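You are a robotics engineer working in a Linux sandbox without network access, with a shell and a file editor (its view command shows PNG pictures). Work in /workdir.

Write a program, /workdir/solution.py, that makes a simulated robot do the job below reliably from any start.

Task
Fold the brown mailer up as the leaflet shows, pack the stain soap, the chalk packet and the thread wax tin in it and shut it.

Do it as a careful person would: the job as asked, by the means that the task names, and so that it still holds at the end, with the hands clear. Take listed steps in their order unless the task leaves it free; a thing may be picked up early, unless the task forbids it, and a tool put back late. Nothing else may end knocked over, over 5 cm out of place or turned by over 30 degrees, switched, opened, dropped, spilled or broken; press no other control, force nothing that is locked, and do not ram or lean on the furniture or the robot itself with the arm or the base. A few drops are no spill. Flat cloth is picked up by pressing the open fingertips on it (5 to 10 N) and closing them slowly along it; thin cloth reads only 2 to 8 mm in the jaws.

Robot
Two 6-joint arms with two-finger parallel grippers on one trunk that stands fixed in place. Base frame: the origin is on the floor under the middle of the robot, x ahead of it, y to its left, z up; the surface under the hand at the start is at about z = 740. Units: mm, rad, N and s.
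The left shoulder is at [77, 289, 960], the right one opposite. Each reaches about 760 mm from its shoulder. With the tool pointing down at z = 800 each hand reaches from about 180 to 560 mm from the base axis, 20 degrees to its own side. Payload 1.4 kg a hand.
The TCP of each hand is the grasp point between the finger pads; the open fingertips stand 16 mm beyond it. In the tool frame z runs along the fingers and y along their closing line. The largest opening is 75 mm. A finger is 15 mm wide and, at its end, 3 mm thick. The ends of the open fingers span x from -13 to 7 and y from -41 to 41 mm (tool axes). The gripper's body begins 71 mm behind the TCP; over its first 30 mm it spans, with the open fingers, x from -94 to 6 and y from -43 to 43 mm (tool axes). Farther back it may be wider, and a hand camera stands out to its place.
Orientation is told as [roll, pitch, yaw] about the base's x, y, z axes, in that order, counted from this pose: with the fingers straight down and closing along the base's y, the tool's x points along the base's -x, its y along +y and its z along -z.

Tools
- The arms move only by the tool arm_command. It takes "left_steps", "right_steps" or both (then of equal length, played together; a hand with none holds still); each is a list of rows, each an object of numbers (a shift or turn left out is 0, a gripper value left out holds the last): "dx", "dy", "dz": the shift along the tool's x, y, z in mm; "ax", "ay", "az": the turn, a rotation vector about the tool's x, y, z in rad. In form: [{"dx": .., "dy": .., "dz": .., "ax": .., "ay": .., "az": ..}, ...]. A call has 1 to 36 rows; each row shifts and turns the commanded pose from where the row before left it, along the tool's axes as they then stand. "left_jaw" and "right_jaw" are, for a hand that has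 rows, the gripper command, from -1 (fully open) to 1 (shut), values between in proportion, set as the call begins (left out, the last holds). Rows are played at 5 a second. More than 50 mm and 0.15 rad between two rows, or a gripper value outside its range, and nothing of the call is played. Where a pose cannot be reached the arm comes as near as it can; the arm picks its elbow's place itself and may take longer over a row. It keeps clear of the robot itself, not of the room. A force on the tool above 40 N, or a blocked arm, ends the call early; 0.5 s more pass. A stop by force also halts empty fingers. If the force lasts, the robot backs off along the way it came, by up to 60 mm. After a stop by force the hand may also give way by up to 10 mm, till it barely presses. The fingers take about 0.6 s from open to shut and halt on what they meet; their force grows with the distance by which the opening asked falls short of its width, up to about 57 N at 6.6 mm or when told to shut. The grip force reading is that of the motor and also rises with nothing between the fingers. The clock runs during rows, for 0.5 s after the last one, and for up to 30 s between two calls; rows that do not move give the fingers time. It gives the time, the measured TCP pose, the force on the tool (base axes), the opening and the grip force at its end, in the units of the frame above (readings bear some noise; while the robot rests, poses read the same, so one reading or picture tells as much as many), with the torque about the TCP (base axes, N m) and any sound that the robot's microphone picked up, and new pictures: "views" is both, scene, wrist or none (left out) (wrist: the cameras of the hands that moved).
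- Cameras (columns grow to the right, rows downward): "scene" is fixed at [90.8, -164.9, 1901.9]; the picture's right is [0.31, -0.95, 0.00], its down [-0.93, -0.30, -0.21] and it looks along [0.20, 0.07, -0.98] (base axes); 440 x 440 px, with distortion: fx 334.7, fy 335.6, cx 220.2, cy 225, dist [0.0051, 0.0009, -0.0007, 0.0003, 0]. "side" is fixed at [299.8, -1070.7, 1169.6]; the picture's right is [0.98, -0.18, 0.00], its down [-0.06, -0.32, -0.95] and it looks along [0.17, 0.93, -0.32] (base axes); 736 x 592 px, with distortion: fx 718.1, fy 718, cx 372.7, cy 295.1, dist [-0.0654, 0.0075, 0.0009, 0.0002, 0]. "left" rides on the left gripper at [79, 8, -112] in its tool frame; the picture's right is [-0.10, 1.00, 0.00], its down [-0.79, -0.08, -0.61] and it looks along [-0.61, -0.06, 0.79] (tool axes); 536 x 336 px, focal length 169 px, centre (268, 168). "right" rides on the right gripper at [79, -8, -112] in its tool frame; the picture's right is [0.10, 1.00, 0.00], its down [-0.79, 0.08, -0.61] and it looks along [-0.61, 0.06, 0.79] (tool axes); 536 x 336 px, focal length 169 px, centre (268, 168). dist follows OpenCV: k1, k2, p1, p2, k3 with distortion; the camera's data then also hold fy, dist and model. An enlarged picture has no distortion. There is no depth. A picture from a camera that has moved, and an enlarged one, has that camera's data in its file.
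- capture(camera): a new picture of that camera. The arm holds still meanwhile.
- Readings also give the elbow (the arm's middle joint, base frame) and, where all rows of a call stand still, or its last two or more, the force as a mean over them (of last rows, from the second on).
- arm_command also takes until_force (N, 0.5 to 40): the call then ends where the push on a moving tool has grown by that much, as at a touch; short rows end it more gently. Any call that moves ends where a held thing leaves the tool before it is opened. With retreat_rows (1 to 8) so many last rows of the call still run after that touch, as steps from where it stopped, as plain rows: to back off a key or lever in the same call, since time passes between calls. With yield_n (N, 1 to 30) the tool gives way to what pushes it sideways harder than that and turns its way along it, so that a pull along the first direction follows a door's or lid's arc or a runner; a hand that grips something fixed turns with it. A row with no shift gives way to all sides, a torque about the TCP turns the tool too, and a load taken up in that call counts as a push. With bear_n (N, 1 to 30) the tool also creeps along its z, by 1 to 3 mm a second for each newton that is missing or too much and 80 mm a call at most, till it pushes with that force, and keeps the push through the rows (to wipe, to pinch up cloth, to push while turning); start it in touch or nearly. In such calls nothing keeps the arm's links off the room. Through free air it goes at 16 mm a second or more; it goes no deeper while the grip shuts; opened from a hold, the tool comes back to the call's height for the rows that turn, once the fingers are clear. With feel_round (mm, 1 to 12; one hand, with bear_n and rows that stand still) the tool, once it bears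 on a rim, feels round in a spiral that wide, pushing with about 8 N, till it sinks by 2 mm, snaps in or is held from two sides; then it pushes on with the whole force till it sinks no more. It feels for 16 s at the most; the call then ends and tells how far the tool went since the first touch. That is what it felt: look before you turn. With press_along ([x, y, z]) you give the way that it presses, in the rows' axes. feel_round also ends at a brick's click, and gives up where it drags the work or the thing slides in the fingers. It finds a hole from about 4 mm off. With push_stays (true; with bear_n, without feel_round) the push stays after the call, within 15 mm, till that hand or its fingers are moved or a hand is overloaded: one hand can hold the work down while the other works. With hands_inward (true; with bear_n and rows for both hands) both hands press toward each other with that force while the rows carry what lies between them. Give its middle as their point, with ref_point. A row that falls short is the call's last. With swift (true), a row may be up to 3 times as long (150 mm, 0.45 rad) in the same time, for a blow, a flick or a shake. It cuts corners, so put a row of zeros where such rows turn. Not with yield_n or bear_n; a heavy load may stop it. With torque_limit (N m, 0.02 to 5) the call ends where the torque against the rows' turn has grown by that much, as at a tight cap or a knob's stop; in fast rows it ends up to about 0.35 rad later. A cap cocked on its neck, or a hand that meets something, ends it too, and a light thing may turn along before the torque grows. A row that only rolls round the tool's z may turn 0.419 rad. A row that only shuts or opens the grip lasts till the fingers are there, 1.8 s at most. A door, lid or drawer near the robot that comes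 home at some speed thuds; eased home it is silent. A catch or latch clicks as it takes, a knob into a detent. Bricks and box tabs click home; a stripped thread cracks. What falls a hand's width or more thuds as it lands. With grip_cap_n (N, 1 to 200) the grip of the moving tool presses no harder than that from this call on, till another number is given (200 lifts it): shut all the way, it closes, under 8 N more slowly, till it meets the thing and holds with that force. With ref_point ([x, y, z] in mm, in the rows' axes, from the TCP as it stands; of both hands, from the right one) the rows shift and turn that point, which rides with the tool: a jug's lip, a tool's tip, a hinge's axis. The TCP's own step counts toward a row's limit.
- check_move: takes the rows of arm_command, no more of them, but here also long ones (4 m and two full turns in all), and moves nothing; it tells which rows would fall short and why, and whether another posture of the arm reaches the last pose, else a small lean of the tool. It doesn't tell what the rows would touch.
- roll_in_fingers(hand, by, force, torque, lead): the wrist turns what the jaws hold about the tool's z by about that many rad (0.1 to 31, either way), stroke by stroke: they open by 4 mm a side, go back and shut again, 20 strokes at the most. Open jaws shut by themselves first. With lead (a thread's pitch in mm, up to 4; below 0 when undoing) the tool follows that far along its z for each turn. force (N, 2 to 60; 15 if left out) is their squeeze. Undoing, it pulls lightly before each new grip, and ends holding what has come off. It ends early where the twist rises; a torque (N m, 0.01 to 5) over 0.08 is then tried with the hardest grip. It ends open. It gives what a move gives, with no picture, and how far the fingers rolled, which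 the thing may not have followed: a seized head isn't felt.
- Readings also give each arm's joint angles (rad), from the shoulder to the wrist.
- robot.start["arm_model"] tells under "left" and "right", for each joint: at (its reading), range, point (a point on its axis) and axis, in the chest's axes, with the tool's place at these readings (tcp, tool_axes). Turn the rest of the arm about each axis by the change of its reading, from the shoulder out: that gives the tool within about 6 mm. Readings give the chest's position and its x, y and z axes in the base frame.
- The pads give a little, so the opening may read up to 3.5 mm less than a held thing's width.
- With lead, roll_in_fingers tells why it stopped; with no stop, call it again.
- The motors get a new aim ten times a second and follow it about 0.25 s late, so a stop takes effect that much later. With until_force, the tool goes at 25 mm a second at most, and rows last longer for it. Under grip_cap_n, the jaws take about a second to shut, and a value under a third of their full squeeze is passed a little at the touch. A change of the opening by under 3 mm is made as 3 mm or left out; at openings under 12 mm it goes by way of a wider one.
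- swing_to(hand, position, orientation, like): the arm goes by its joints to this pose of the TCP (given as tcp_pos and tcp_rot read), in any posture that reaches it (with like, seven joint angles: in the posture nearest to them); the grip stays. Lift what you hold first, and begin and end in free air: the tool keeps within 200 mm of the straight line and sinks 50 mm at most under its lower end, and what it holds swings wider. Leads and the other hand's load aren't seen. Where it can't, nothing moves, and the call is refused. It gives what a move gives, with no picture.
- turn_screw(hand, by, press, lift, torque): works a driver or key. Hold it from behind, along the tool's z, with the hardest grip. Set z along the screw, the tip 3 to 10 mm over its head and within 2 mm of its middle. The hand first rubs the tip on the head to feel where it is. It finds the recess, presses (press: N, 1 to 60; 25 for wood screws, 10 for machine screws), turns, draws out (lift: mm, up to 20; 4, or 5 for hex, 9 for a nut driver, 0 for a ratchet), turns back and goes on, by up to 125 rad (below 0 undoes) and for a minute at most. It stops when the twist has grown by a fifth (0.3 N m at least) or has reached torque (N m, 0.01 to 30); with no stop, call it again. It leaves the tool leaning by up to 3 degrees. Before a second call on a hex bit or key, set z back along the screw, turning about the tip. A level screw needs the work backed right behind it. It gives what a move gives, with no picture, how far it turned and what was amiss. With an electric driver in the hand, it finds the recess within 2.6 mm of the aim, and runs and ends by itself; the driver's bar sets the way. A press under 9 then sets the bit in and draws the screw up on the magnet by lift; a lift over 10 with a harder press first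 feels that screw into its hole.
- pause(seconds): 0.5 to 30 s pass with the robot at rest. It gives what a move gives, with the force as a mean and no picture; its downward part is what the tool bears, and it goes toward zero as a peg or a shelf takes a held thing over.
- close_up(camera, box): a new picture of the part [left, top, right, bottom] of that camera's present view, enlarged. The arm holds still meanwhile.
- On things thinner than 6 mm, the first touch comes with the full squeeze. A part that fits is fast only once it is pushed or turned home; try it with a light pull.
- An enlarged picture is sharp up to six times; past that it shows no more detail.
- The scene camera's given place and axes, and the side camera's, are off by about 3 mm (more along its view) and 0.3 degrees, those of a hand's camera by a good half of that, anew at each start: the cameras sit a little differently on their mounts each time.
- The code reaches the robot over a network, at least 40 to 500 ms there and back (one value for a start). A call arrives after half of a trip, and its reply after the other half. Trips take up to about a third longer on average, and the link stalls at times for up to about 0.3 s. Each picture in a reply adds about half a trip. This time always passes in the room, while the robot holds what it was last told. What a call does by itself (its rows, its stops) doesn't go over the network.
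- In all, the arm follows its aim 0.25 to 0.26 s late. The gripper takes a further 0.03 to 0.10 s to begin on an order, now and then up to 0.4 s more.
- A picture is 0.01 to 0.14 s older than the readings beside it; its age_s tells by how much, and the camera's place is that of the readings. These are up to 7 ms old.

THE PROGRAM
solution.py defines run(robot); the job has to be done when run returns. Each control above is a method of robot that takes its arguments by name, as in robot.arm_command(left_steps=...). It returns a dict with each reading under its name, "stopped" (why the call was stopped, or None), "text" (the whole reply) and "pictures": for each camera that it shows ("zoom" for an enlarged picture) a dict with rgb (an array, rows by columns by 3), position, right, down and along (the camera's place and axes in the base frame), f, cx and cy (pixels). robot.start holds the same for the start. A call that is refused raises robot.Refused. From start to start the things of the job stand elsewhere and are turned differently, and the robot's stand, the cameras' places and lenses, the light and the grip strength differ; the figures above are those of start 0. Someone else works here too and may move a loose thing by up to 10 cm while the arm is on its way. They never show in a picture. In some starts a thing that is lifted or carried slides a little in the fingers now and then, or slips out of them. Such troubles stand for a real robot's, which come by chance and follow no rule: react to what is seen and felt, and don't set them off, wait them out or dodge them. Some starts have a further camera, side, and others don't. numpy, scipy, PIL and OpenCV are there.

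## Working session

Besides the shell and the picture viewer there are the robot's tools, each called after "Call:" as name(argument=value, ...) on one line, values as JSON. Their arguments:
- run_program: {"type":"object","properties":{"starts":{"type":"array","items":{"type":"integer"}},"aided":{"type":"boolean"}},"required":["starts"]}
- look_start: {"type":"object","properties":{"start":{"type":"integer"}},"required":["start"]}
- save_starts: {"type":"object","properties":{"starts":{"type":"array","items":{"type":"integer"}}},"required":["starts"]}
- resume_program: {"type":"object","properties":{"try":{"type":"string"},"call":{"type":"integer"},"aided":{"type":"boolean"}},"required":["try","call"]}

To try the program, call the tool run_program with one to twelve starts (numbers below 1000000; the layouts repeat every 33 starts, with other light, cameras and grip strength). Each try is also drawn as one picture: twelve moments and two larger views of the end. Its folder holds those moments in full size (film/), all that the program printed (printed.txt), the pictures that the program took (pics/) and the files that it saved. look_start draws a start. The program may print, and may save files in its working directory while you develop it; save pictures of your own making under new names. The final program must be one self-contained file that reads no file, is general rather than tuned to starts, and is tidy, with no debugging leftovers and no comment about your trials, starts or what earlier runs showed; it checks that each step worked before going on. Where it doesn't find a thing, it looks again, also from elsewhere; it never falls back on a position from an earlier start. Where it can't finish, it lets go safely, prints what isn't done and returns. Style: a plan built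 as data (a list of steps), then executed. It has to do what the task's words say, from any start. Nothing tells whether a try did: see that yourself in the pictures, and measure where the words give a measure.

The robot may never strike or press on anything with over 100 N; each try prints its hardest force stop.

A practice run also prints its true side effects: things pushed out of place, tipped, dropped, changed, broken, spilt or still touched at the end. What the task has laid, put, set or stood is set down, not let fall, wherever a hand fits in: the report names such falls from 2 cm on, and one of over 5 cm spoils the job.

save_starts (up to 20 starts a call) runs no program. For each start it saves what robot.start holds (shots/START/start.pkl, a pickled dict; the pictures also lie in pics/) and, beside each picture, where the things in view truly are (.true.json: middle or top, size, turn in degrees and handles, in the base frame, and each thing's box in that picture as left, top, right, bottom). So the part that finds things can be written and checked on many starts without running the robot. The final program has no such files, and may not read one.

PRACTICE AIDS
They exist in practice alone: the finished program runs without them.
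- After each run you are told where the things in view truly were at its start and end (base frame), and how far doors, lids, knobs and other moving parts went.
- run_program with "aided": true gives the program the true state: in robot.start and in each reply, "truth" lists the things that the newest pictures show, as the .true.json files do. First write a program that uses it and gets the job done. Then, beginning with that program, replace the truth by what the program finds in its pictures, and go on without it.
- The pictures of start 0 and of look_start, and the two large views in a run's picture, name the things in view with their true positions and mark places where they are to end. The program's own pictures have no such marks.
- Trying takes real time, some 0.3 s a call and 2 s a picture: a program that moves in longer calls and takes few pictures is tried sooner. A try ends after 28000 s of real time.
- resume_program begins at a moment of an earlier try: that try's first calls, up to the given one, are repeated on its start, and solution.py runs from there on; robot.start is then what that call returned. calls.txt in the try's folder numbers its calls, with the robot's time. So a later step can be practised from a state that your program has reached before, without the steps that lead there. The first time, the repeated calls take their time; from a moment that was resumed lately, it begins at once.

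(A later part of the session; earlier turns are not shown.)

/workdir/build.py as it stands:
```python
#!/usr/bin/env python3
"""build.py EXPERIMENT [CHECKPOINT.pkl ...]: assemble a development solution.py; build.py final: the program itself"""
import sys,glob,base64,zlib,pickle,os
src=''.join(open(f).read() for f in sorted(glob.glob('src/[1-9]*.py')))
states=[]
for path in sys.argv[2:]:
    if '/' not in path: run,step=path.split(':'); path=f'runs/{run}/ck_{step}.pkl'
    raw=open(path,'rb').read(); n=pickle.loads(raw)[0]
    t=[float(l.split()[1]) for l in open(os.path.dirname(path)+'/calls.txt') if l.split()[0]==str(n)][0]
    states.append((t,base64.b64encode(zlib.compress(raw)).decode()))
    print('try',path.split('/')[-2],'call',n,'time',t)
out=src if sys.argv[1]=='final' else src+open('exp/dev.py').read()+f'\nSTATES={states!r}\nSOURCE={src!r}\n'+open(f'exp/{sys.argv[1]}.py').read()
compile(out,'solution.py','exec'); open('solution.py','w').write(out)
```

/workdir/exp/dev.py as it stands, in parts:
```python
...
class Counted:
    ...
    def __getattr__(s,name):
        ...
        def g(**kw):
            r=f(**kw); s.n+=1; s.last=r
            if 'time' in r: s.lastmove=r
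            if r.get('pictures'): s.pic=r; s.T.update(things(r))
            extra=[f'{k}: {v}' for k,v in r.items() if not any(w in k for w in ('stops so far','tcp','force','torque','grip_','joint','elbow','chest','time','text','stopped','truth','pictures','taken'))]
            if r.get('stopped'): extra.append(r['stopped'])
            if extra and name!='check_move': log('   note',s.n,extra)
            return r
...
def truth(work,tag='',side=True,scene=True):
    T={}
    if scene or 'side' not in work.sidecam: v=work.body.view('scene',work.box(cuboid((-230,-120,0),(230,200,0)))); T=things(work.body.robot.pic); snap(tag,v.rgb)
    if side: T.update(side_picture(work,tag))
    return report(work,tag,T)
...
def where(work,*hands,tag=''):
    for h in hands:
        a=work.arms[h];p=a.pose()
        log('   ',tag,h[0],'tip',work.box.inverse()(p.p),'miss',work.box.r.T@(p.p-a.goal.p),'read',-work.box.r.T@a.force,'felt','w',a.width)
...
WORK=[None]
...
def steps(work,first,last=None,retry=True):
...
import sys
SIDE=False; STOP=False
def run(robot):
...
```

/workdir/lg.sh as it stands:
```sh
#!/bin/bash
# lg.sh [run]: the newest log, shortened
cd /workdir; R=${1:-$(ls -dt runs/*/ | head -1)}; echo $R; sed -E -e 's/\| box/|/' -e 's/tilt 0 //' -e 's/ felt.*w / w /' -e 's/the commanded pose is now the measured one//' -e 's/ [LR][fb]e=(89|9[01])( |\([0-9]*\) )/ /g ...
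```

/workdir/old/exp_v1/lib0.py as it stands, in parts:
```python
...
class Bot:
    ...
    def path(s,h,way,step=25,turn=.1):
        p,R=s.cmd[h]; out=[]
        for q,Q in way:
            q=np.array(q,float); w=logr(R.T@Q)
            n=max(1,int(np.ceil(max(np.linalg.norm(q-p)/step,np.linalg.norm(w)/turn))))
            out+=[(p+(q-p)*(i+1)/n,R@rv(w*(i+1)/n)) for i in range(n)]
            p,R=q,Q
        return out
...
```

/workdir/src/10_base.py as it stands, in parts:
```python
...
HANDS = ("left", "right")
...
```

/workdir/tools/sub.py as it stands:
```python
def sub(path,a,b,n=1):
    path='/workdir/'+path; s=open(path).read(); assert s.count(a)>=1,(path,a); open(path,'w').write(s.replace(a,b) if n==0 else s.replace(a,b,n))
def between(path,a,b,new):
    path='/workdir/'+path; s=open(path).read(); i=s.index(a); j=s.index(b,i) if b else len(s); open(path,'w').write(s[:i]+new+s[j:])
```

```bash
cd /workdir; ./lg.sh | cut -c1-150
```

```text
runs/116_start0/
[229] fold_ears_r: front=86 Lfe=-4 Rfe=-4 | 386 -4 -89 err -0.6 3.5 -0.3
    255 fold_ear:1558 r tip [ 193.2 -103.9   32.7] miss [ -2.4 -16.7  -5.2] read [ 0.3 -0.8 -0.8] w 0.0
[257] fold_ear1558: front=85 back=68(81) Lfe=-4 Rfe=-4 Lbe=-8 | 384 -6 -90 err 1.4 5.5 0.7
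    258 fold_ear:1559 r tip [146.9 -91.6  12.4] miss [ 1.3 -4.4 -0.5] read [-1.1 -1.4 -2.6] w 0.0
[260] fold_ear1559: front=85 back=68(81) Lfe=-4 Rfe=-4 Lbe=-8 Rbe=92 | 384 -6 -90 err 1.4 5.5 0.7
    261 fold_ear:1559 r tip [143.6 -74.5  17.1] miss [-2.4  5.7  3.5] read [-1.6  2.4 -1.6] w 0.0
[263] fold_ear1559: front=85 back=68(81) Lfe=-4 Rfe=-1 Lbe=-8 Rbe=92 | 384 -6 -90 err 1.4 5.5 0.7
    264 fold_ear:1559 r tip [145.1 -72.6  14.5] miss [-1.3  0.7  0.1] read [ 0.2  3.3 -3.8] w 0.0
[266] fold_ear1559: front=85 back=68(81) Lfe=-4 Rfe=1(-4) Lbe=-8 Rbe=92 | 384 -6 -90 err 1.4 5.5 0.7
    267 fold_ear:1559 r tip [146.5 -60.4  16.5] miss [-1.1  3.1  1.1] read [ 0.8  4.5 -2.3] w 0.0
[269] fold_ear1559: front=85 back=68(81) Lfe=-4 Rfe=13(-4) Lbe=-8 Rbe=92 | 384 -6 -90 err 1.4 5.5 0.7
    270 fold_ear:1559 r tip [146.1 -56.7  16.6] miss [-0.8 -1.6  0.3] read [ 0.9  3.5 -1.5] w 0.0
[272] fold_ear1559: front=85 back=68(81) Lfe=-4 Rfe=17(-4) Lbe=-8 Rbe=92 | 384 -6 -90 err 1.4 5.5 0.7
    273 fold_ear:1559 r tip [143.8 -48.5  16.7] miss [-1.  -1.4 -0.4] read [ 0.4  3.7 -2.2] w 0.0
[275] fold_ear1559: front=85 back=68(81) Lfe=-4 Rfe=26(-4) Lbe=-8 Rbe=92 | 384 -6 -90 err 1.4 5.5 0.7
    276 fold_ear:1559 r tip [142.2 -41.2  17.2] miss [ 0.8 -1.7 -0.7] read [-0.2  4.4 -2.4] w 0.0
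[278] fold_ear1559: front=85 back=68(81) Lfe=-4 Rfe=35(-4) Lbe=-8 Rbe=92 | 384 -6 -90 err 1.4 5.5 0.7
    279 fold_ear:1559 r tip [137.1 -32.2  17.7] miss [ 0.6  0.4 -0.9] read [-0.   4.  -2.1] w 0.0
[281] fold_ear1559: front=85 back=68(81) Lfe=-4 Rfe=48(-4) Lbe=-8 Rbe=92 | 384 -6 -90 err 1.4 5.5 0.7
    282 fold_ear:1559 r tip [135.  -23.8  19.4] miss [4.3 3.  0.1] read [-1.5  4.  -2.1] w 0.0
[284] fold_ear1559: front=85 back=68(81) Lfe=-4 Rfe=57(-4) Lbe=-8 Rbe=92 | 384 -6 -90 err 1.4 5.5 0.7
    285 fold_ear:1559 r tip [126.1 -20.4  20.2] miss [2.4 1.5 0.4] read [-2.1  3.7 -1.9] w 0.0
[287] fold_ear1559: front=84 back=68(81) Lfe=-4 Rfe=68(-4) Lbe=-8 Rbe=92 | 384 -6 -90 err 1.4 5.5 0.7
    288 fold_ear:1559 r tip [116.8 -18.4  20.4] miss [0.7 0.  0.3] read [-1.6  3.2 -2.3] w 0.0
[290] fold_ear1559: front=84 back=68(81) Lfe=-4 Rfe=80(-4) Lbe=-8 Rbe=92 | 384 -6 -90 err 1.4 5.5 0.7
    291 fold_ear:1559 r tip [107.6 -16.8  19.8] miss [-0.4 -0.5 -0.5] read [-2.   3.9 -2.8] w 0.0
[293] fold_ear1559: front=84 back=68(81) Lfe=-4 Rfe=90(-4) Lbe=-8 Rbe=92 | 384 -6 -90 err 1.4 5.5 0.7
    294 fold_ear:1559 r tip [ 98.9 -17.   19.5] miss [-0.7 -1.3 -0.9] read [-2.1  4.1 -3. ] w 0.0
[296] fold_ear1559: front=84 back=68(81) Lfe=-4 Rfe=101(-4) Lbe=-8 Rbe=92 | 384 -6 -90 err 1.4 5.5 0.7
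    297 fold_ear:1559 r tip [ 92.  -18.8  19.1] miss [ 0.7 -2.3 -1.2] read [-2.3  4.3 -3. ] w 0.0
[299] fold_ear1559: front=82 back=68(81) Lfe=-4 Rfe=110(-4) Lbe=-8 Rbe=92 | 384 -6 -90 err 1.4 5.5 0.7
    300 fold_ear:1559 r tip [ 83.1 -20.2  21.4] miss [-0.2 -1.6  1.3] read [-2.4  2.5 -2.5] w 0.0
[302] fold_ear1559: front=81 back=68(81) Lfe=-4 Rfe=120(-4) Lbe=-8 Rbe=92 | 384 -6 -90 err 1.4 5.5 0.7
    303 fold_ear:1559 r tip [ 75.9 -24.3  20. ] miss [ 0.2 -2.   0.3] read [-1.   2.8 -3. ] w 0.0
[305] fold_ear1559: front=81 back=69(81) Lfe=-4 Rfe=130(-4) Lbe=-8 Rbe=92 | 384 -6 -90 err 1.4 5.5 0.7
    306 fold_ear:1559 r tip [ 69.7 -29.1  17.3] miss [ 0.8 -2.  -1.9] read [-0.6  1.2 -2.3] w 0.0
[308] fold_ear1559: front=80 back=69(81) Lfe=-4 Rfe=138(-4) Lbe=-8 Rbe=92 | 384 -6 -90 err 1.4 5.5 0.7
    309 fold_ear:1559 r tip [ 62.2 -34.4  18.2] miss [-0.8 -1.3 -0.4] read [-1.1 -1.5 -2.6] w 0.0
[311] fold_ear1559: front=79(84) back=69(81) Lfe=-4 Rfe=148(-4) Lbe=-8 Rbe=92 | 384 -6 -90 err 1.4 5.5 0.7
    313 fold_ear:1563 r tip [161.8 -33.6  55.6] miss [-0.8 -0.3 -4.4] read [ 0.3 -1.9  2.8] w 0.0
[315] fold_ear1563: front=78(84) back=68(81) Lfe=-4 Rfe=88(-4) Lbe=-8 Rbe=92 | 384 -6 -90 err 1.4 5.5 0.7
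[323] fold_ears_r: front=78 back=70 Lfe=-4 Rfe=88 Rbe=92 | 384 -7 -90 err -0.8 4.0 -0.1
END calls 323
```

```bash
cd /workdir; python3 - <<'E'
import sys; sys.path.insert(0,'tools')
from sub import *
sub('exp/dev.py',"            r=f(**kw); s.n+=1;","            if name=='pause' and HOLDS: where(WORK[0],*HANDS); truth(WORK[0],'hold',side=False)\n            r=f(**kw); s.n+=1;")
sub('exp/dev.py',"SIDE=False;","HOLDS=False; SIDE=False;")
E
NOITEM=1 N=40 ./lg.sh runs/111_start9 | cut -c1-200; cat > exp/t1.py <<'E'
def experiment(work,nxt):
    global TRACE,STOP
    STOP=True
    TRACE=lambda f,l,n: 4 if f in ('hold_side','fold_tuck','shut_lid') else 0
    steps(work,nxt,nxt)
E
python3 build.py t1 111_start9:shut_lid_r
```

```text
runs/111_start9
    [601] left chalk packet: None true 377 2 751 y2 t0
    [602] right chalk packet: 369 4 90 true 377 2 751 y2 t0
    [605] right thread wax tin: 590 -416 90 true 598 -419 748 y142 t0
    [627] right thread wax tin: 419 -53 90 true 425 -53 751 y154 t0
[632] pack_tin: floor=0 front=92 | 397 0 -87 err -8.1 4.4 -0.6
[669] fold_wing_r: floor=0 front=90 Rwing=91 | 396 2 -87 err -8.2 4.0 0.4
[706] fold_wing_l: floor=0 front=90 Lwing=90(100) Rwing=91 | 402 3 -86 err -7.8 4.2 -0.0
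[754] shut_lid_r: floor=0 front=90 Lwing=90(100) Rwing=91 tuck=43 | 472 -3 -86 err -8.5 4.5 -0.0
[754] TROUBLE in shut_lid_r : <run_path>.Failed: the lid stands at 5 degrees and the tuck stands at 40 degrees @ []
     l tip [-259.  -163.9  306.4] miss [1.5 2.  6.4] read [-1.2 -1.1 -0.6] w 74.8
     r tip [ 240.3 -188.6  316. ] miss [ 2.  11.8 16. ] read [ 0.9 -0.8 -2.1] w 75.0
[756] trouble: floor=0 front=90 Lwing=90(100) Rwing=91 tuck=43 | 472 -3 -86 err -8.5 4.5 -0.0
[759] shut_lid_r: floor=0 front=90 Lwing=90(100) Rwing=91 tuck=43(39) | 472 -3 -86 err -8.3 5.5 -0.1
[774] shut_lid_r: floor=0 front=90 Lwing=90(100) Rwing=91 tuck=42 | 411 -4 -89 err -7.4 4.6 -0.2
[822] shut_lid_r: floor=0 front=90 Lwing=90(100) Rwing=91 tuck=45 | 484 1 -87 err -8.4 4.5 0.2
[822] TROUBLE in shut_lid_r : <run_path>.Failed: the lid stands at 36 degrees and the tuck stands at 43 degrees @ []
     l tip [-254.5 -181.3  304.1] miss [0.5 0.4 4.1] read [ 0.3 -1.  -2.1] w 75.0
     r tip [ 248.8 -201.9  306.1] miss [4.6 7.7 6.1] read [ 1.  -1.9 -1.9] w 75.0
[824] trouble: floor=0 front=90 Lwing=90(100) Rwing=91 tuck=45 | 484 1 -87 err -8.4 4.5 0.2
[827] shut_lid_r: floor=0 front=90 Lwing=90(100) Rwing=91 tuck=45(42) | 484 1 -87 err -8.7 4.6 0.2
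[833] TROUBLE in shut_lid_r : <run_path>.Failed: the front wall is not between the fingers @ ['place_square:1527', 'shift_mailer:1508', 'pinch:1043']
     l tip [-45.8 -57.5  40.9] miss [-0.8  3.7 -2.3] read [ 0.5 -0.3 -1.9] w 0.0
     r tip [ 514.2 -323.6  231.4] miss [5.8 0.3 1.4] read [2.6 1.8 2.6] w 75.0
[835] trouble: floor=0 front=90 back=91 lid=50(36) Lwing=89(100) tuck=53(42) | 553 -69 -82 err -77.7 74.6 -4.8
[841] shut_lid_r: floor=0 front=90 lid=35(41) Lwing=89(100) Rwing=90 tuck=45(42) | 553 -69 -82 err -9.4 3.4 -0.3
[847] TROUBLE in shut_lid_r : <run_path>.Failed: the front wall is not between the fingers @ ['place_square:1527', 'shift_mailer:1508', 'pinch:1043']
     l tip [-43.8 -54.7  45.4] miss [1.2 6.4 2.2] read [ 5.8  5.5 -1.2] w 0.0
     r tip [ 403.4 -419.6  234.4] miss [2.2 1.9 4.4] read [2.5 1.3 2.9] w 75.0
[849] trouble: floor=0 front=90 back=91 lid=52(41) Lwing=89(100) tuck=47(42) | 603 -140 -79 err -59.4 74.4 -3.3
[855] shut_lid_r: floor=0 front=90 lid=36(40) Lwing=89(100) Rwing=90 tuck=45 | 603 -140 -79 err -9.6 3.8 0.3
[861] TROUBLE in shut_lid_r : <run_path>.Failed: the front wall is not between the fingers @ ['place_square:1527', 'shift_mailer:1508', 'pinch:1043']
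     l tip [-33.4 -44.5  73.8] miss [11.6 16.6 30.6] read [ 5.4  3.1 -7.8] w 0.0
     r tip [ 296.  -478.3  231.6] miss [1.  2.5 1.6] read [2.4 1.3 1.8] w 75.0
[863] trouble: floor=0 front=90 back=91 lid=39 Lwing=90(100) Rwing=90 tuck=46 | 619 -205 -86 err -25.6 68.8 7.3
[869] shut_lid_r: floor=0 front=90 lid=36(41) Lwing=90(100) Rwing=90 tuck=45 | 617 -203 -85 err -8.1 0.6 -0.2
[869] TROUBLE in shut_lid_r : <run_path>.Failed: the mailer's front wall is out of reach @ ['place_square:1527', 'shift_mailer:1504']
     l tip [-477.  -289.3  301.2] miss [1.1 0.9 1.2] read [-1.  -1.6 -2.3] w 75.0
     r tip [  22.4 -332.   303.3] miss [ 2.2 -0.3  3.3] read [-1.8 -1.6 -3.6] w 75.0
[871] trouble: floor=0 front=90 lid=36(41) Lwing=90(100) Rwing=90 tuck=45 | 617 -203 -85 err -8.1 0.6 -0.2
GAVE UP at shut_lid_r
try 111_start9 call 706 time 1258.9
```

Call:
resume_program(try="111_start9", call=706, aided=true)

```text
start 9: the program ran to its end; ended at 1344 s after 132 calls; force stops 0; side effects: none; picture: runs/117_start9/film.png
truly, at the start (base frame, mm): brown mailer middle [463.0, -65.0, 741.0], turned 36.0 degrees; stain soap middle [492.0, 253.0, 749.0], turned 1.0 degrees; brown mailer inside top [460.0, -62.0, 743.0], turned 36.0 degrees; chalk packet middle [386.0, 314.0, 748.0], turned -15.0 degrees; thread wax tin middle [598.0, -419.0, 748.0], turned 142.0 degrees; brown mailer left wall top middle [321.0, -169.0, 741.0], turned to 0.0 degrees (shut 90.0, open 0.0); brown mailer left inner wall middle [290.0, -190.0, 741.0], turned to 0.0 degrees (shut 90.0, open 0.0); brown mailer left outer wall middle [351.0, -146.0, 741.0], turned to 0.0 degrees (shut 90.0, open 0.0); brown mailer left back ear middle [304.0, -64.0, 741.0], turned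 to 0.0 degrees (shut 90.0, open 0.0); brown mailer left front ear middle [415.0, -217.0, 741.0], turned to -0.0 degrees (shut 90.0, open 0.0); brown mailer left lid wing middle [255.0, 20.0, 741.0], turned to 0.0 degrees (shut 90.0, open 0.0); brown mailer back wall middle [406.0, 13.0, 741.0], turned to -0.0 degrees (shut 90.0, open 0.0); brown mailer front wall middle [519.0, -143.0, 741.0], turned to 0.0 degrees (shut 90.0, open 0.0); brown mailer lid middle [351.0, 89.0, 741.0], turned to -0.0 degrees (shut 90.0, open 0.0); brown mailer tuck flap middle [297.0, 162.0, 741.0], turned to -0.0 degrees (shut 90.0, open 0.0); brown mailer right back ear middle [510.0, 86.0, 741.0], turned to 0.0 degrees (shut 90.0, open 0.0)
truly, at the end (base frame, mm): brown mailer middle [476.0, 0.0, 741.0], turned -89.0 degrees; stain soap middle [474.0, 62.0, 752.0], turned -3.0 degrees; brown mailer inside top [480.0, 0.0, 743.0], turned -89.0 degrees; chalk packet middle [444.0, 3.0, 751.0], turned 1.0 degrees; thread wax tin middle [489.0, -55.0, 751.0], turned 152.0 degrees; brown mailer tuck flap middle [439.0, 0.0, 917.0], turned to 41.3 degrees (shut 90.0, open 0.0); brown mailer left lid wing middle [480.0, 93.0, 846.0], turned to 89.7 degrees (shut 90.0, open 0.0); brown mailer right lid wing middle [482.0, -91.0, 846.0], turned to 90.8 degrees (shut 90.0, open 0.0); brown mailer left wall top middle [475.0, 101.0, 811.0], turned to 89.8 degrees (shut 90.0, open 0.0); brown mailer right wall top middle [477.0, -100.0, 811.0], turned to 89.4 degrees (shut 90.0, open 0.0); brown mailer left front ear middle [441.0, 100.0, 775.0], turned to 89.5 degrees (shut 90.0, open 0.0); brown mailer right front ear middle [443.0, -100.0, 775.0], turned to 89.5 degrees (shut 90.0, open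 0.0); brown mailer left outer wall middle [475.0, 104.0, 776.0], turned to 89.6 degrees (shut 90.0, open 0.0); brown mailer left inner wall middle [475.0, 97.0, 777.0], turned to 89.6 degrees (shut 90.0, open 0.0); brown mailer right outer wall middle [477.0, -103.0, 776.0], turned to 89.6 degrees (shut 90.0, open 0.0); brown mailer right inner wall middle [477.0, -96.0, 777.0], turned to 90.0 degrees (shut 90.0, open 0.0)
truly, parts that move: brown mailer left wall top turns from 90 (shut) to 0 (open) degrees: 0 at the start, 0 to 98.3 on the way, 89.8 at the end; brown mailer left inner wall turns from 90 (shut) to 0 (open) degrees: 0 at the start, -0.5 to 110.2 on the way, 89.6 at the end; brown mailer left outer wall turns from 90 (shut) to 0 (open) degrees: 0 at the start, -0.1 to 90.4 on the way, 89.6 at the end; brown mailer left back ear turns from 90 (shut) to 0 (open) degrees: 0 at the start, -17.3 to 161.7 on the way, 89.6 at the end; brown mailer left front ear turns from 90 (shut) to 0 (open) degrees: -0 at the start, -12.5 to 149.6 on the way, 89.5 at the end; brown mailer left lid wing turns from 90 (shut) to 0 (open) degrees: 0 at the start, 0 to 167.5 on the way, 89.7 at the end; brown mailer back wall turns from 90 (shut) to 0 (open) degrees: -0 at the start, -0.1 to 143.8 on the way, 90.9 at the end; brown mailer front wall turns from 90 (shut) to 0 (open) degrees: 0 at the start, -1.9 to 141 on the way, 89.6 at the end
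Trouble at 'fold the tuck and shut the lid': the lid stands at 39 degrees and the tuck stands at 36 degrees.
```

```bash
cd /workdir; NOITEM=1 N=400 ./lg.sh runs/111_start9 | grep -E "^\[" | head -12 | cut -c1-120; NOITEM=1 N=200 ./lg.sh | cut -c1-150 | head -48
```

```text
[19] calibrate_l_7:  | 463 -65 36 err -8.8 0.3 -0.0
[35] calibrate_r_7:  | 463 -65 36 err -8.8 0.3 -0.0
[62] TROUBLE in clear_table : <run_path>.Failed: the stain soap is not between the fingers @ ['clear_table:1351', 'set_a
[64] trouble:  | 463 -65 36 err -8.8 0.3 -0.0
[67] clear_table:  | 463 -65 36 err -8.8 0.3 -0.0
[86] clear_table:  | 463 -65 36 err -8.8 0.3 -0.0
[92] slide_blank:  | 442 -52 -2 err -8.2 0.0 0.1
[98] slide_blank:  | 436 -39 -17 err -8.4 0.1 -0.3
[104] slide_blank:  | 430 -28 -26 err -8.1 0.5 0.4
[110] slide_blank:  | 425 -22 -30 err -8.7 0.5 0.2
[121] calibrate_l_5:  | 425 -22 -30 err -8.7 0.5 0.2
[130] calibrate_r_5:  | 425 -22 -30 err -8.7 0.5 0.2
runs/117_start9/
    707 hold_side:1755 l tip [-127.3   -5.4  113.1] miss [-0.3 -5.4 -3.9] read [ 0.9  0.6 -1.9] w 0.0
[709] hold_side1755: floor=0 front=90 back=91 lid=1(7) Lwing=90(100) Rwing=91 | 402 3 -86 err -7.8 4.2 -0.0
    710 hold_side:1756 l tip [-104.1   -1.8   95.4] miss [-2.1 -1.8 -1.6] read [ 1.2 -0.5 -2.5] w 0.0
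[712] hold_side1756: floor=0 front=90 back=91 lid=1(7) Lwing=90(100) Rwing=91 | 402 3 -86 err -7.8 4.2 -0.0
    713 hold_side:1756 l tip [-102.7    0.6   85.3] miss [-0.7  0.6 -0.7] read [ 0.5 -0.6 -2. ] w 0.0
[715] hold_side1756: floor=0 front=90 back=91 lid=1(7) Lwing=90(100) Rwing=91 | 402 3 -86 err -7.8 4.2 -0.0
    716 hold_side:1756 l tip [-101.6    0.4   77.8] miss [ 0.4  0.4 -0.2] read [ 2.   0.5 -1.6] w 0.0
[718] hold_side1756: floor=0 front=90 back=91 lid=1(7) Lwing=90(100) Rwing=91 | 402 3 -86 err -7.8 4.2 -0.0
    719 hold_side:1757 l tip [-133.9  -20.    25.5] miss [-31.9 -20.  -46.5] read [-0.  -0.3 -1.7] w 0.0
[721] hold_side1757: floor=0 front=90 back=91 lid=1(7) Lwing=90(100) | 402 3 -86 err -7.8 4.2 -0.0
    722 fold_tuck:1770 r tip [ 45.3  12.6 279. ] miss [0.3 2.1 2. ] read [-3.5  3.6  3.2] w 69.9
[724] fold_tuck1770: floor=0 front=90 back=91 lid=1(7) Lwing=90(100) Rwing=91 | 402 3 -86 err -7.8 4.2 -0.0
    725 fold_tuck:1771 r tip [ 45.8  17.8 261.4] miss [ 0.8 -4.   0.9] read [ 0.3  1.1 -1.8] w 69.9
[727] fold_tuck1771: floor=0 front=90 back=91 lid=1(7) Lwing=90(100) Rwing=91 | 402 3 -86 err -7.8 4.2 -0.0
    728 fold_tuck:1771 r tip [ 44.2  34.2 238.2] miss [-0.8 -1.8 -1.7] read [ 0.9  0.9 -2.2] w 69.9
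[730] fold_tuck1771: floor=0 front=90 back=91 lid=1(7) Lwing=90(100) Rwing=91 | 402 3 -86 err -7.8 4.2 -0.0
    731 fold_tuck:1771 r tip [ 44.1  48.8 221.5] miss [-0.9 -0.3  0.6] read [ 1.2  0.5 -2. ] w 69.9
[733] fold_tuck1771: floor=0 front=90 back=91 lid=1(7) Lwing=90(100) Rwing=91 | 402 3 -86 err -7.8 4.2 -0.0
    734 fold_tuck:1772 r tip [ 47.4  42.2 209.4] miss [ 2.4  4.  -4.9] read [ 3.1 -3.9 -0.6] w 2.1
[736] fold_tuck1772: floor=0 front=90 back=92 lid=11(7) Lwing=90(100) Rwing=91 tuck=22(0) | 424 1 -86 err -29.8 6.2 -0.0
    738 fold_tuck:1774 r tip [ 47.1  84.  194.5] miss [2.1 3.1 7.1] read [-0.5  0.4 -3.2] w 2.1
[740] fold_tuck1774: floor=0 front=90 back=90 lid=4 Lwing=90(100) Rwing=91 tuck=74(0) | 460 3 -86 err -65.8 4.2 -0.0
    741 fold_tuck:1775 r tip [ 46.5  43.4 219. ] miss [ 1.5 12.7 12. ] read [-0.7 -2.2 -0.4] w 2.1
[743] fold_tuck1775: floor=9(2) front=90 lid=9 Lwing=90(100) Rwing=91 tuck=37(0) | 458 3 -86 tilt 9 err -63.8 4.2 -0.0
    744 fold_tuck:1776 r tip [ 47.5  38.2 210.7] miss [2.5 7.5 3.7] read [-1.5 -0.9  2.6] w 40.0
[746] fold_tuck1776: floor=7(2) front=90 lid=6 Lwing=90(100) Rwing=91 tuck=38(0) | 458 3 -86 tilt 7 err -63.8 4.2 -0.0
    747 fold_tuck:1777 r tip [ 42.6 -16.3 244.3] miss [-2.4  5.9 -0.4] read [ 1.7 -2.8 -0.6] w 40.0
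[749] fold_tuck1777: floor=0 front=90 back=92 lid=-0(7) Lwing=90(100) Rwing=91 tuck=37(0) | 449 -2 -91 err -54.8 9.2 5.0
    750 shut_lid:1807 r tip [ -9.3  35.5 280.4] miss [-9.3  8.7  9.1] read [-2.2  2.7  1.1] w 60.0
[752] shut_lid1807: floor=0 front=90 back=91 lid=-0(7) Lwing=90(100) Rwing=91 tuck=37(42) | 449 -2 -91 err -54.8 9.2 5.0
    753 shut_lid:1808 r tip [ -0.6  44.3 257.5] miss [-0.6  0.1  0.7] read [-4.8  6.   2.7] w 60.0
[755] shut_lid1808: floor=0 front=90 back=91 lid=-0(7) Lwing=90(100) Rwing=91 tuck=37(42) | 449 -2 -91 err -54.8 9.2 5.0
    756 shut_lid:1808 r tip [ -0.1  61.9 239.1] miss [-0.1  1.   0.7] read [-4.   5.6  3.7] w 60.0
[758] shut_lid1808: floor=0 front=90 back=91 lid=-0(7) Lwing=90(100) Rwing=91 tuck=37(42) | 449 -2 -91 err -54.8 9.2 5.0
    759 shut_lid:1808 r tip [ -1.1  55.2 229.1] miss [-1.1 -1.5 -1.5] read [-5.3  5.9  3. ] w 60.0
[761] shut_lid1808: floor=0 front=90 back=92 lid=-0(7) Lwing=90(100) Rwing=91 tuck=37(42) | 449 -2 -91 err -54.8 9.2 5.0
    762 shut_lid:1808 r tip [ -2.8  61.7 230.5] miss [-2.8 -4.4  1.2] read [-4.3  7.   3. ] w 60.0
[764] shut_lid1808: floor=0 front=90 back=91 lid=-0(7) Lwing=90(100) Rwing=91 tuck=37(42) | 449 -2 -91 err -54.8 9.2 5.0
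    765 shut_lid:1808 r tip [  8.2  52.6 208.7] miss [  8.2  -1.1 -12.3] read [ 4.5 -6.  -2.3] w 60.0
[767] shut_lid1808: floor=0 front=90 back=92 lid=1(7) Lwing=90(100) Rwing=91 tuck=37(42) | 449 -2 -91 err -54.8 9.2 5.0
    768 shut_lid:1808 r tip [  8.3  44.5 206.3] miss [ 8.3  3.1 -3.8] read [ 3.3 -5.9 -2.8] w 60.0
[770] shut_lid1808: floor=0 front=90 back=92 lid=4 Lwing=90(100) Rwing=91 tuck=37(42) | 449 -2 -91 err -54.8 9.2 5.0
    771 shut_lid:1808 r tip [  5.2  36.9 199.1] miss [5.2 6.7 0.7] read [ 3.  -6.2 -3.1] w 60.0
[773] shut_lid1808: floor=0 front=90 back=92 lid=7 Lwing=90(100) Rwing=91 tuck=42 | 449 -2 -91 err -54.8 9.2 5.0
    774 shut_lid:1808 r tip [  3.8  28.  192.1] miss [3.8 8.4 6.2] read [ 3.2 -5.5 -3.9] w 60.0
[776] shut_lid1808: floor=0 front=90 back=92 lid=10 Lwing=90(100) Rwing=91 tuck=51(42) | 449 -2 -91 err -54.8 9.2 5.0
    777 shut_lid:1808 r tip [  2.4  22.4 182.4] miss [ 2.4 11.2  9.1] read [ 2.2 -2.9 -6. ] w 60.0
```

```bash
cd /workdir; for s in 0 2 5 9 11 7 3 13; do echo "start $s: $(grep -E '^\[.*err' runs/111_start$s/log.txt | grep -v trouble | sed -E 's/^\[[0-9]+\] ([a-z_0-9]+):.*box ([-0-9]+) ([-0-9]+) ([-0-9]+) tilt [0-9]+ err ([-0-9.]+) ([-0-9.]+) ([-0-9.]+).*/\1 (\4) \5,\6/' | awk '{k=$1; v[k]=$2" "$3; if(!(k in s)){s[k]=1; o[n++]=k}} END{for(i=0;i<n;i++) if (o[i] ~ /calibrate_r_7|calibrate_r_5|fold_front|fold_back|fold_ears_r|roll_side_l|pack_tin|fold_wing_l/) printf "%s %s | ", substr(o[i],1,2) substr(o[i],6,7), v[o[i]]}')"; done; cat src/32_shape.py
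```

```text
start 0: carate_r_ (-91) -0.7,4.1 | carate_r_ (-32) -0.8,4.5 | fofront (-31) -0.7,4.5 | foback (-31) -0.7,3.7 | foears_r (-90) -0.3,3.9 | roside_l (-90) -1.0,4.3 | patin (-90) -1.0,3.4 | fowing_l (-88) -0.3,3.8 | 
start 2: carate_r_ (52) -4.7,4.3 | carate_r_ (-27) -3.7,3.8 | fofront (-25) -3.7,3.5 | foback (-25) -4.1,3.5 | foears_r (-89) -3.8,4.2 | roside_l (-88) -5.2,4.0 | patin (-88) -5.2,3.3 | fowing_l (-87) -5.3,4.3 | 
start 5: carate_r_ (-95) -6.4,1.0 | carate_r_ (-30) -6.1,0.6 | fofront (-29) -6.4,0.9 | foback (-29) -6.2,0.8 | foears_r (-90) -6.5,0.7 | roside_l (-91) -5.8,0.4 | patin (-91) -5.7,-0.6 | fowing_l (-91) -5.9,-0.5 | 
start 9: carate_r_ (36) -8.8,0.3 | carate_r_ (-30) -8.7,0.5 | fofront (-29) -7.6,0.6 | foback (-29) -8.6,-0.0 | foears_r (-90) -8.8,0.2 | roside_l (-87) -8.0,4.9 | patin (-87) -8.1,4.4 | fowing_l (-86) -7.8,4.2 | 
start 11: carate_r_ (-90) 1.8,-4.3 | carate_r_ (-31) 2.3,-4.2 | fofront (-30) 2.2,-3.9 | foback (-30) 1.5,-4.0 | foears_r (-90) 2.4,-3.9 | roside_l (-91) 2.3,-4.4 | patin (-91) 2.5,-5.2 | fowing_l (-91) 2.7,-4.9 | 
start 7: carate_r_ (-136) -0.6,-9.1 | carate_r_ (-29) -1.5,-9.1 | fofront (-28) -0.9,-8.5 | foback (-28) -1.5,-8.3 | foears_r (-91) -1.0,-8.9 | roside_l (-91) -1.2,-8.4 | patin (-91) -2.5,-8.7 | fowing_l (-90) -1.1,-8.6 | 
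start 3: carate_r_ (-73) -3.1,-2.6 | carate_r_ (-29) -3.1,-2.6 | fofront (-28) -3.2,-3.0 | foback (-28) -3.4,-3.1 | foears_r (-91) -3.9,-3.6 | roside_l (-89) -2.8,-3.4 | patin (-89) -2.8,-3.3 | fowing_l (-89) -3.1,-3.2 | 
start 13: carate_r_ (74) 4.4,4.2 | carate_r_ (-30) 5.0,2.7 | fofront (-29) 4.7,3.0 | foback (-29) 5.8,4.7 | foears_r (-91) 4.8,2.9 | 


class Witness:
    """Judges how well a shape of the mailer explains one picture: by card and cloth, and by the panels' edges."""

    FLAT = np.zeros((500, 520), np.int8) - 1
    for number, panel in enumerate(PANELS.values()):
        cv2.fillPoly(FLAT, [np.round(np.array(panel[3]) + (260, 160)).astype(np.int32)], number)
    OWNER = np.concatenate([np.full(len(points[::2]), i) for i, (points, _) in enumerate(RIMS.values())])
    POINTS, NORMALS = (np.concatenate([rim[k][::2] for rim in RIMS.values()]) for k in (0, 1))

    def __init__(self, view, box, slack=3):
        self.view = view
        pixel = view.pose.inverse()(box.p + 50 * Z)[2] / view.focal[0]
        cloth = is_cloth(view.smooth)
        table = cv2.morphologyEx(cloth.astype(np.uint8), cv2.MORPH_OPEN, np.ones((5, 5)))
        if table.any():
            cv2.fillConvexPoly(table, cv2.convexHull(cv2.findNonZero(table)), 1)
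        self.region = (table * is_card(view.smooth) - 1.0 * cloth).astype(np.float32) * pixel ** 2
        light = np.log(cv2.GaussianBlur(view.smooth[..., 0], (0, 0), 0.5 / pixel) + 30)
        dx, dy = (cv2.Sobel(light, cv2.CV_32F, *order, scale=1 / 8 / pixel) for order in ((1, 0), (0, 1)))
        self.edges = []
        for angle in np.arange(12) * np.pi / 12:
            across, lengthwise = (np.abs(dx * np.cos(a) + dy * np.sin(a)) for a in (angle, angle + np.pi / 2))
            strength = np.clip((across - 0.5 * lengthwise) / 0.06, 0, 1).astype(np.float32)
            wide = cv2.dilate(strength, np.ones((int(slack / pixel) // 2 * 2 + 1,) * 2))
            self.edges.append(cv2.GaussianBlur(wide, (0, 0), slack / pixel / 2))
        self.edges = np.array(self.edges)

    def score(self, poses):
        view = self.view
        p, r = np.array([pose.p for pose in poses.values()]), np.array([pose.r for pose in poses.values()])
        points = np.einsum("nij,nj->ni", r[self.OWNER], self.POINTS + CARD / 2 * Z) + p[self.OWNER]
        tangents = np.einsum("nij,nj->ni", r[self.OWNER], np.cross(self.NORMALS, Z))
        eye = (view.pose.p - p)[:, None] @ r
        rays = (points - view.pose.p) @ r
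        t = (CARD / 2 - eye[..., 2]) / (rays[..., 2] + 1e-9)
        cells = np.clip(eye[..., :2] + t[..., None] * rays[..., :2] + (260, 160), 0, (519, 499)).astype(int)
        hidden = ((self.FLAT[cells[..., 1], cells[..., 0]] == np.arange(len(p))[:, None]) & (t > 0) & (t < 0.994)).any(0)
        uv = view.project(points)
        seen = view.inside(uv) & ~hidden
        du, dv = (view.project(points + tangents) - uv)[seen].T
        across = np.round(np.arctan2(du, -dv) * 12 / np.pi).astype(int) % 12
        edges = self.edges[across, *np.round(uv[seen]).astype(int).T[::-1]]
        return (edges - 0.45).sum() + self.region[silhouette(view, poses) > 0].sum() / 150


def merit(witnesses, box, angles, expected):
    """How well a pose and a shape explain the pictures; of equally good shapes, the one nearest to the expected wins."""
    poses = panel_poses(box, angles)
    return sum(w.score(poses) for w in witnesses) - sum(min(abs(angles[n] - expected[n]), 40) for n in PANELS) / 12


def possible(angles, name):
    """Whether a crease can stand at its angle: only what is lifted off the table can bend backwards."""
    parent = PANELS[name][0]
    lifted = name in ("lid", "tuck") or "ear" in name and angles[parent] > 45
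    return (-36 if lifted else -3) <= angles[name] <= 120 and angles["floor"] <= max(angles["back"], 0) + 3


def fit_creases(witnesses, box, angles, expected, loose):
    """The angles of the loose creases that best explain the pictures."""
    turns = [{"floor": 1, "back": 1}] * ("floor" in loose) + [{name: 1} for name in loose]
    turns += [{PANELS[name][0]: 1, name: -1} for name in loose if PANELS[name][0] in loose]
    for steps in (np.arange(-120, 121, 5), np.arange(-15, 16, 2.5), np.arange(-3, 4)):
        for turning in turns:
            trials = [{**angles, **{n: angles[n] + step * sign for n, sign in turning.items()}} for step in steps]
            angles = max((t for t in trials if all(possible(t, n) for n in turning)),
                         key=lambda t: merit(witnesses, box, t, expected), default=angles)
    return angles


def fit_shape(views, boxes, expected, loose):
    """The mailer's pose and shape, from the best of several first guesses at its pose. The overhead view comes first."""
    witnesses, fits = [Witness(view, boxes[0]) for view in views], []
    for box in boxes:
        angles = expected
        for _ in range(3):
            angles, before = fit_creases(witnesses, box, angles, expected, loose), box
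            box = fit_mailer(views[0], before, angles, loose)
            if apart(box, before) < 2:
                break
        fits.append((box, angles))
    return max(fits, key=lambda fit: merit(witnesses, *fit, expected))
```

```bash
cd /workdir; cat src/30_vision.py; cat tools/ck.py; ls tools runs/111_start9/*.pkl | tr '\n' ' '
```

```text
# ---------------------------------------------------------------- pictures

class View:
    """A picture with its camera."""

    def __init__(self, picture, pose=None):
        self.rgb = picture["rgb"]
        self.focal = vec(picture["f"], picture.get("fy", picture["f"]))
        self.centre = vec(picture["cx"], picture["cy"]) - 0.5
        self.dist = picture.get("dist")
        u, _, v = np.linalg.svd(np.array([picture[k] for k in ("right", "down", "along")], float).T)
        self.pose = pose or Pose(picture["position"], u @ v)
        self.smooth = cv2.GaussianBlur(self.rgb.astype(np.float32), (0, 0), 0.7)

    def project(self, points, pose=None):
        d = (pose or self.pose).inverse()(points)
        xy = d[..., :2] / np.maximum(d[..., 2:], 1)
        if self.dist is not None:
            k1, k2, p1, p2, k3 = self.dist
            x, y = xy[..., 0], xy[..., 1]
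            r2 = np.minimum(x * x + y * y, 2)
            k = 1 + k1 * r2 + k2 * r2 ** 2 + k3 * r2 ** 3
            xy = np.stack([x * k + 2 * p1 * x * y + p2 * (r2 + 2 * x * x),
                           y * k + p1 * (r2 + 2 * y * y) + 2 * p2 * x * y], -1)
        return xy * self.focal + self.centre

    def inside(self, uv, margin=4):
        h, w = self.rgb.shape[:2]
        return ((uv > margin) & (uv < vec(w, h) - 1 - margin)).all(-1)

    def sample(self, uv, image=None):
        uv = uv.astype(np.float32)
        return cv2.remap(self.smooth if image is None else image, uv[..., 0], uv[..., 1], cv2.INTER_LINEAR)


def chroma(rgb):
    """Log ratios of red and of blue to green."""
    logs = np.log(rgb + 4.0)
    return logs[..., 0] - logs[..., 1], logs[..., 2] - logs[..., 1]


def is_card(rgb):
    red, blue = chroma(rgb)
    glare = np.clip((rgb[..., 1] - 200) / 400, 0, 0.11)
    return (red > -0.03) & (red < 0.36) & (blue < glare - 0.12) & (blue > -0.6) & (rgb[..., 1] > 28)


def is_cloth(rgb):
    red, blue = chroma(rgb)
    return (red < -0.25) & (blue < -0.1) & (red < blue)


class TableMap:
    """A picture laid out on a level plane; rows run along x and columns along y."""

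    def __init__(self, view, height, cell, low=(60, -760), high=(1000, 760)):
        self.cell, self.low = cell, vec(*low)
        xs, ys = np.meshgrid(*(np.arange(a, b, cell) for a, b in zip(low, high)), indexing="ij")
        self.points = np.stack([xs, ys, np.full_like(xs, height)], -1).astype(float)
        uv = view.project(self.points)
        self.rgb, self.seen = view.sample(uv), view.inside(uv, 1)

    def cells(self, points):
        """(column, row) of points."""
        return ((np.asarray(points)[..., :2] - self.low) / self.cell)[..., ::-1]


def corners(name, pose, height):
    return pose([(x, y, height) for x, y in PANELS[name][3]])


def search_mailer(view, near, angles, turning, reach):
    """The mailer's rough pose, within so many degrees and mm of another, and the share of it that is seen as card."""
    plan, eye = TableMap(view, TABLE + CARD, 5.0, near.p[:2] - 375 - reach, near.p[:2] + 376 + reach), view.pose.p
    evidence = (plan.seen * (is_card(plan.rgb) - 1.0 * is_cloth(plan.rgb))).astype(np.float32)
    best = (-np.inf, None, 0)
    for yaw in near.yaw + np.arange(-turning, turning + 1, 4):
        shape = np.zeros((151, 151), np.uint8)
        for name, pose in panel_poses(on_table(*near.p[:2], yaw), angles).items():
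            rays = corners(name, pose, CARD) - eye
            shadow = eye + rays * (TABLE + CARD - eye[2]) / rays[:, 2:]
            cv2.fillPoly(shape, [np.round((plan.cells(shadow) - reach / plan.cell) * 16).astype(np.int32)], 1, shift=4)
        template = 2.0 * shape - cv2.dilate(shape, np.ones((9, 9), np.uint8))
        _, score, _, (col, row) = cv2.minMaxLoc(cv2.matchTemplate(evidence, template.astype(np.float32), cv2.TM_CCORR))
        if score > best[0]:
            share = (evidence[row:row + 151, col:col + 151][shape > 0] > 0).mean()
            best = (score, on_table(*plan.points[row + 75, col + 75, :2], yaw), share)
    return best[1:]


def image_normals(view, points, normals, tangents):
    uv = view.project(points)
    t = view.project(points + tangents) - uv
    n = np.stack([-t[:, 1], t[:, 0]], 1) / (np.linalg.norm(t, axis=1)[:, None] + 1e-9)
    return uv, n * np.sign(((view.project(points + normals) - uv) * n).sum(1))[:, None]


def peak_offsets(strength, steps):
    """Place and height of each row's peak."""
    i = np.clip(strength.argmax(1), 1, strength.shape[1] - 2)
    a, b, c = (strength[np.arange(len(i)), i + k] for k in (-1, 0, 1))
    return steps[i] + (steps[1] - steps[0]) * np.clip(0.5 * (a - c) / np.minimum(a - 2 * b + c, -1e-3), -1, 1), b


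def fit_to_blank(view, blank, reach, spread=(15, 0.1)):
    """Move the view's camera till the flat blank's rim lies on its picture.

    Returns the number of rim points that agree and the information matrix of the camera's pose.
    """
    points, normals = blank(BLANK_RIM[0]), BLANK_RIM[1] @ blank.r.T
    start, scale = view.pose, np.repeat(spread, 3)
    for span in [r for r in (25, 18, 12, 8, 5, 3, 2, 2) if r <= reach]:
        uv, n = image_normals(view, points, normals, np.cross(normals, Z))
        steps = np.arange(-span - 3, span + 3.01, 0.5)
        profile = view.sample(uv[:, None] + steps[None, :, None] * n[:, None])
        border = is_card(profile[:, :-12]) & is_cloth(profile[:, 12:])
        offset, height = peak_offsets((profile[:, 5:-7, 0] - profile[:, 7:-5, 0]) * border, steps[6:-6])
        ok = (height > 5) & view.inside(uv) & (view.pose.inverse()(points)[:, 2] > 20)
        found = (uv + offset[:, None] * n)[ok]

        def misses(twist):
            pose = view.pose.nudged(twist)
            return np.r_[((view.project(points[ok], pose) - found) * n[ok]).sum(1), start.twist_to(pose) / scale]

        fit = least_squares(misses, np.zeros(6), loss="cauchy", f_scale=max(0.4, span / 5),
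                            x_scale=np.repeat((300, 1), 3))
        view.pose = view.pose.nudged(fit.x)
    return int((np.abs(fit.fun[:-6]) < 0.6).sum()), fit.jac.T @ fit.jac


RIMS = {name: rim_samples(panel[3], 5) for name, panel in PANELS.items()}


def silhouette(view, poses):
    mask = np.zeros(view.rgb.shape[:2], np.uint8)
    for name, pose in poses.items():
        for height in (0, CARD / 2, CARD):
            uv = np.clip(view.project(corners(name, pose, height)), -4000, 4000)
            cv2.fillPoly(mask, [np.round(uv * 16).astype(np.int32)], 1, shift=4)
    return mask


def outline_points(view, poses):
    """The points of the panels' rims that bound the mailer's picture: panel -> (points, picture normals)."""
    mask, found = silhouette(view, poses), {}
    for name, (points, normals) in RIMS.items():
        pose = poses[name]
        uv, n = image_normals(view, pose(points), normals @ pose.r.T, np.cross(normals, Z) @ pose.r.T)
        upper = view.project(pose(points + CARD * Z))
        top = ((upper - uv) * n).sum(1) > 0
        uv = np.where(top[:, None], upper, uv)
        free = view.inside(uv) & ~view.sample(uv[:, None] + vec(2.5, 5)[:, None] * n[:, None], mask).any(1)
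        if free.any():
            found[name] = ((points + top[:, None] * CARD * Z)[free], n[free])
    return found


def border_offsets(view, uv, n, span):
    """How far along the normals card meets cloth, and where it does so at all."""
    steps = np.arange(-span - 3, span + 3.01, 0.5)
    profile = view.sample(uv[:, None] + steps[None, :, None] * n[:, None])
    border = is_card(profile[:, :-12]) & is_cloth(profile[:, 12:])
    offset, height = peak_offsets((profile[:, 5:-7, 0] - profile[:, 7:-5, 0]) * border, steps[6:-6])
    return offset, (height > 5) & view.inside(uv)


def fit_mailer(view, box, angles, loose):
    """The pose near the given one at which the mailer's outline lies on the picture, its loose creases giving way."""
    def state(x):
        return on_table(*x[:3]), {**angles, **dict(zip(loose, x[3:]))}

    x = first = np.r_[box.p[:2], box.yaw, [angles.get(name, 0) for name in loose]]
    for span in (18, 12, 8, 5, 3, 2):
        rim = outline_points(view, panel_poses(*state(x)))
        n = np.concatenate([normals for _, normals in rim.values()])

        def places(x):
            poses = panel_poses(*state(x))
            return view.project(np.concatenate([poses[name](points) for name, (points, _) in rim.items()]))

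        uv = places(x)
        offset, ok = border_offsets(view, uv, n, span)
        found = uv + offset[:, None] * n
        fit = least_squares(lambda x: np.r_[((places(x) - found) * n).sum(1)[ok], (x - first) / 20], x,
                            loss="cauchy", f_scale=max(0.5, span / 5), max_nfev=8)
        x = fit.x
    return state(x)[0]
import sys; sys.path.insert(0,'/workdir/tools')
import off; from off import *
_d=open('/workdir/exp/dev.py').read(); exec(_d[_d.index('def dec('):_d.index('def checkpoint')])
def ck(path):
    n,nxt,e=pickle.load(open(path,'rb')); w=dec(e); w.arms=w.body.arms; w.__dict__.setdefault('latched',set()); w.__dict__.setdefault('curled',set()); w.__dict__.setdefault('laden',set()); return w
def offset(w,h,way):
    a=w.arms[h]; q=a.solve(way.pose,a.zero,way.wrench); c=q+a.torques(q,way.wrench)/a.STIFFNESS+a.drag(q)*np.sign(a.torques(q,way.wrench))
    t=a.nominal(q).twist_to(a.nominal(c)); tc=(a.nominal(c)*TIP.inverse()).p-(a.nominal(q)*TIP.inverse()).p
    return round(np.linalg.norm(tc),1),round(np.degrees(np.linalg.norm(t[3:])),1),np.degrees(c-q)
runs/111_start9/ck_calibrate_l_5.pkl runs/111_start9/ck_calibrate_l_7.pkl runs/111_start9/ck_calibrate_r_5.pkl runs/111_start9/ck_calibrate_r_7.pkl runs/111_start9/ck_clear_table.pkl runs/111_start9/ck_crease_back.pkl runs/111_start9/ck_crease_front.pkl runs/111_start9/ck_fold_back.pkl runs/111_start9/ck_fold_ears_l.pkl runs/111_start9/ck_fold_ears_r.pkl runs/111_start9/ck_fold_front.pkl runs/111_start9/ck_fold_wing_l.pkl runs/111_start9/ck_fold_wing_r.pkl runs/111_start9/ck_pack_packet.pkl runs/111_start9/ck_pack_soap.pkl runs/111_start9/ck_pack_tin.pkl runs/111_start9/ck_roll_side_l.pkl runs/111_start9/ck_roll_side_r.pkl runs/111_start9/ck_shut_lid_r.pkl runs/111_start9/ck_slide_blank.pkl runs/111_start9/ck_survey.pkl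 runs/111_start9/look_0019.pkl runs/111_start9/look_0035.pkl runs/111_start9/look_0037.pkl runs/111_start9/look_0051.pkl runs/111_start9/look_0053.pkl runs/111_start9/look_0067.pkl runs/111_start9/look_0070.pkl runs/111_start9/look_0084.pkl runs/111_start9/look_0086.pkl runs/111_start9/look_0092.pkl runs/111_start9/look_0098.pkl runs/111_start9/look_0104.pkl runs/111_start9/look_0110.pkl runs/111_start9/look_0121.pkl runs/111_start9/look_0130.pkl runs/111_start9/look_0147.pkl runs/111_start9/look_0162.pkl runs/111_start9/look_0185.pkl runs/111_start9/look_0203.pkl runs/111_start9/look_0218.pkl runs/111_start9/look_0270.pkl runs/111_start9/look_0275.pkl runs/111_start9/look_0298.pkl runs/111_start9/look_0350.pkl runs/111_start9/look_0355.pkl runs/111_start9/look_0378.pkl runs/111_start9/look_0435.pkl runs/111_start9/look_0487.pkl runs/111_start9/look_0489.pkl runs/111_start9/look_0511.pkl runs/111_start9/look_0516.pkl runs/111_start9/look_0518.pkl runs/111_start9/look_0540.pkl runs/111_start9/look_0545.pkl runs/111_start9/look_0547.pkl runs/111_start9/look_0548.pkl runs/111_start9/look_0551.pkl runs/111_start9/look_0552.pkl runs/111_start9/look_0555.pkl runs/111_start9/look_0556.pkl runs/111_start9/look_0559.pkl runs/111_start9/look_0560.pkl runs/111_start9/look_0566.pkl runs/111_start9/look_0568.pkl runs/111_start9/look_0569.pkl runs/111_start9/look_0572.pkl runs/111_start9/look_0573.pkl runs/111_start9/look_0576.pkl runs/111_start9/look_0577.pkl runs/111_start9/look_0580.pkl runs/111_start9/look_0581.pkl runs/111_start9/look_0587.pkl runs/111_start9/look_0589.pkl runs/111_start9/look_0590.pkl runs/111_start9/look_0593.pkl runs/111_start9/look_0594.pkl runs/111_start9/look_0597.pkl runs/111_start9/look_0598.pkl runs/111_start9/look_0601.pkl runs/111_start9/look_0602.pkl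 runs/111_start9/look_0605.pkl runs/111_start9/look_0627.pkl runs/111_start9/look_0632.pkl runs/111_start9/look_0669.pkl runs/111_start9/look_0706.pkl runs/111_start9/look_0754.pkl runs/111_start9/look_0759.pkl runs/111_start9/look_0774.pkl runs/111_start9/look_0822.pkl runs/111_start9/look_0827.pkl runs/111_start9/look_0841.pkl runs/111_start9/look_0855.pkl runs/111_start9/look_0869.pkl  tools: ck.py col.pkl dry.py fit.py fitcol.py fitcol2.py geo.py leaf.py looks.py maps.py o1.py o2.py o3.py o4.py o5.py o6.py o7.py o8.py off.py spheres.pkl sub.py t1.py t_items.py t_table.py watch.py 
```

```bash
cd /workdir; cat tools/looks.py tools/off.py | head -80
```

```text
import sys,time; sys.path.insert(0,'/workdir/tools')
import off; from off import *
def views_of(d):
    out=[]
    for v in d['views']:
        x=View.__new__(View); x.rgb=cv2.imdecode(v['png'],1); x.focal,x.centre,x.dist,x.pose=v['focal'],v['centre'],v['dist'],Pose(v['p'],v['r'])
        x.smooth=cv2.GaussianBlur(x.rgb.astype(np.float32),(0,0),0.7); out.append(x)
    return out
def load(pattern):
    for f in sorted(glob.glob(pattern)):
        d=pickle.load(open(f,'rb'))
        if d.get('before') is not None: yield f,d
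def draw(views,box,angles,path):
    ims=[]
    for v in views:
        im=v.rgb[:,:,::-1].copy()
        for n,p in panel_poses(box,angles).items(): cv2.polylines(im,[np.round(v.project(corners(n,p,1.5))*8).astype(np.int32)],True,(0,0,255),1,cv2.LINE_AA,3)
        ims.append(cv2.resize(im,(im.shape[1]*400//im.shape[0],400)))
    cv2.imwrite(path,np.hstack(ims))
import glob,pickle,sys
for _f in sorted(glob.glob('/workdir/src/[1-9]*.py')): exec(compile(open(_f).read(),_f,'exec'))
np.set_printoptions(precision=1,suppress=True,linewidth=200)
def log(*a): print(*a)
def start(n): return pickle.load(open(f'/workdir/shots/{n}/start.pkl','rb'))
```

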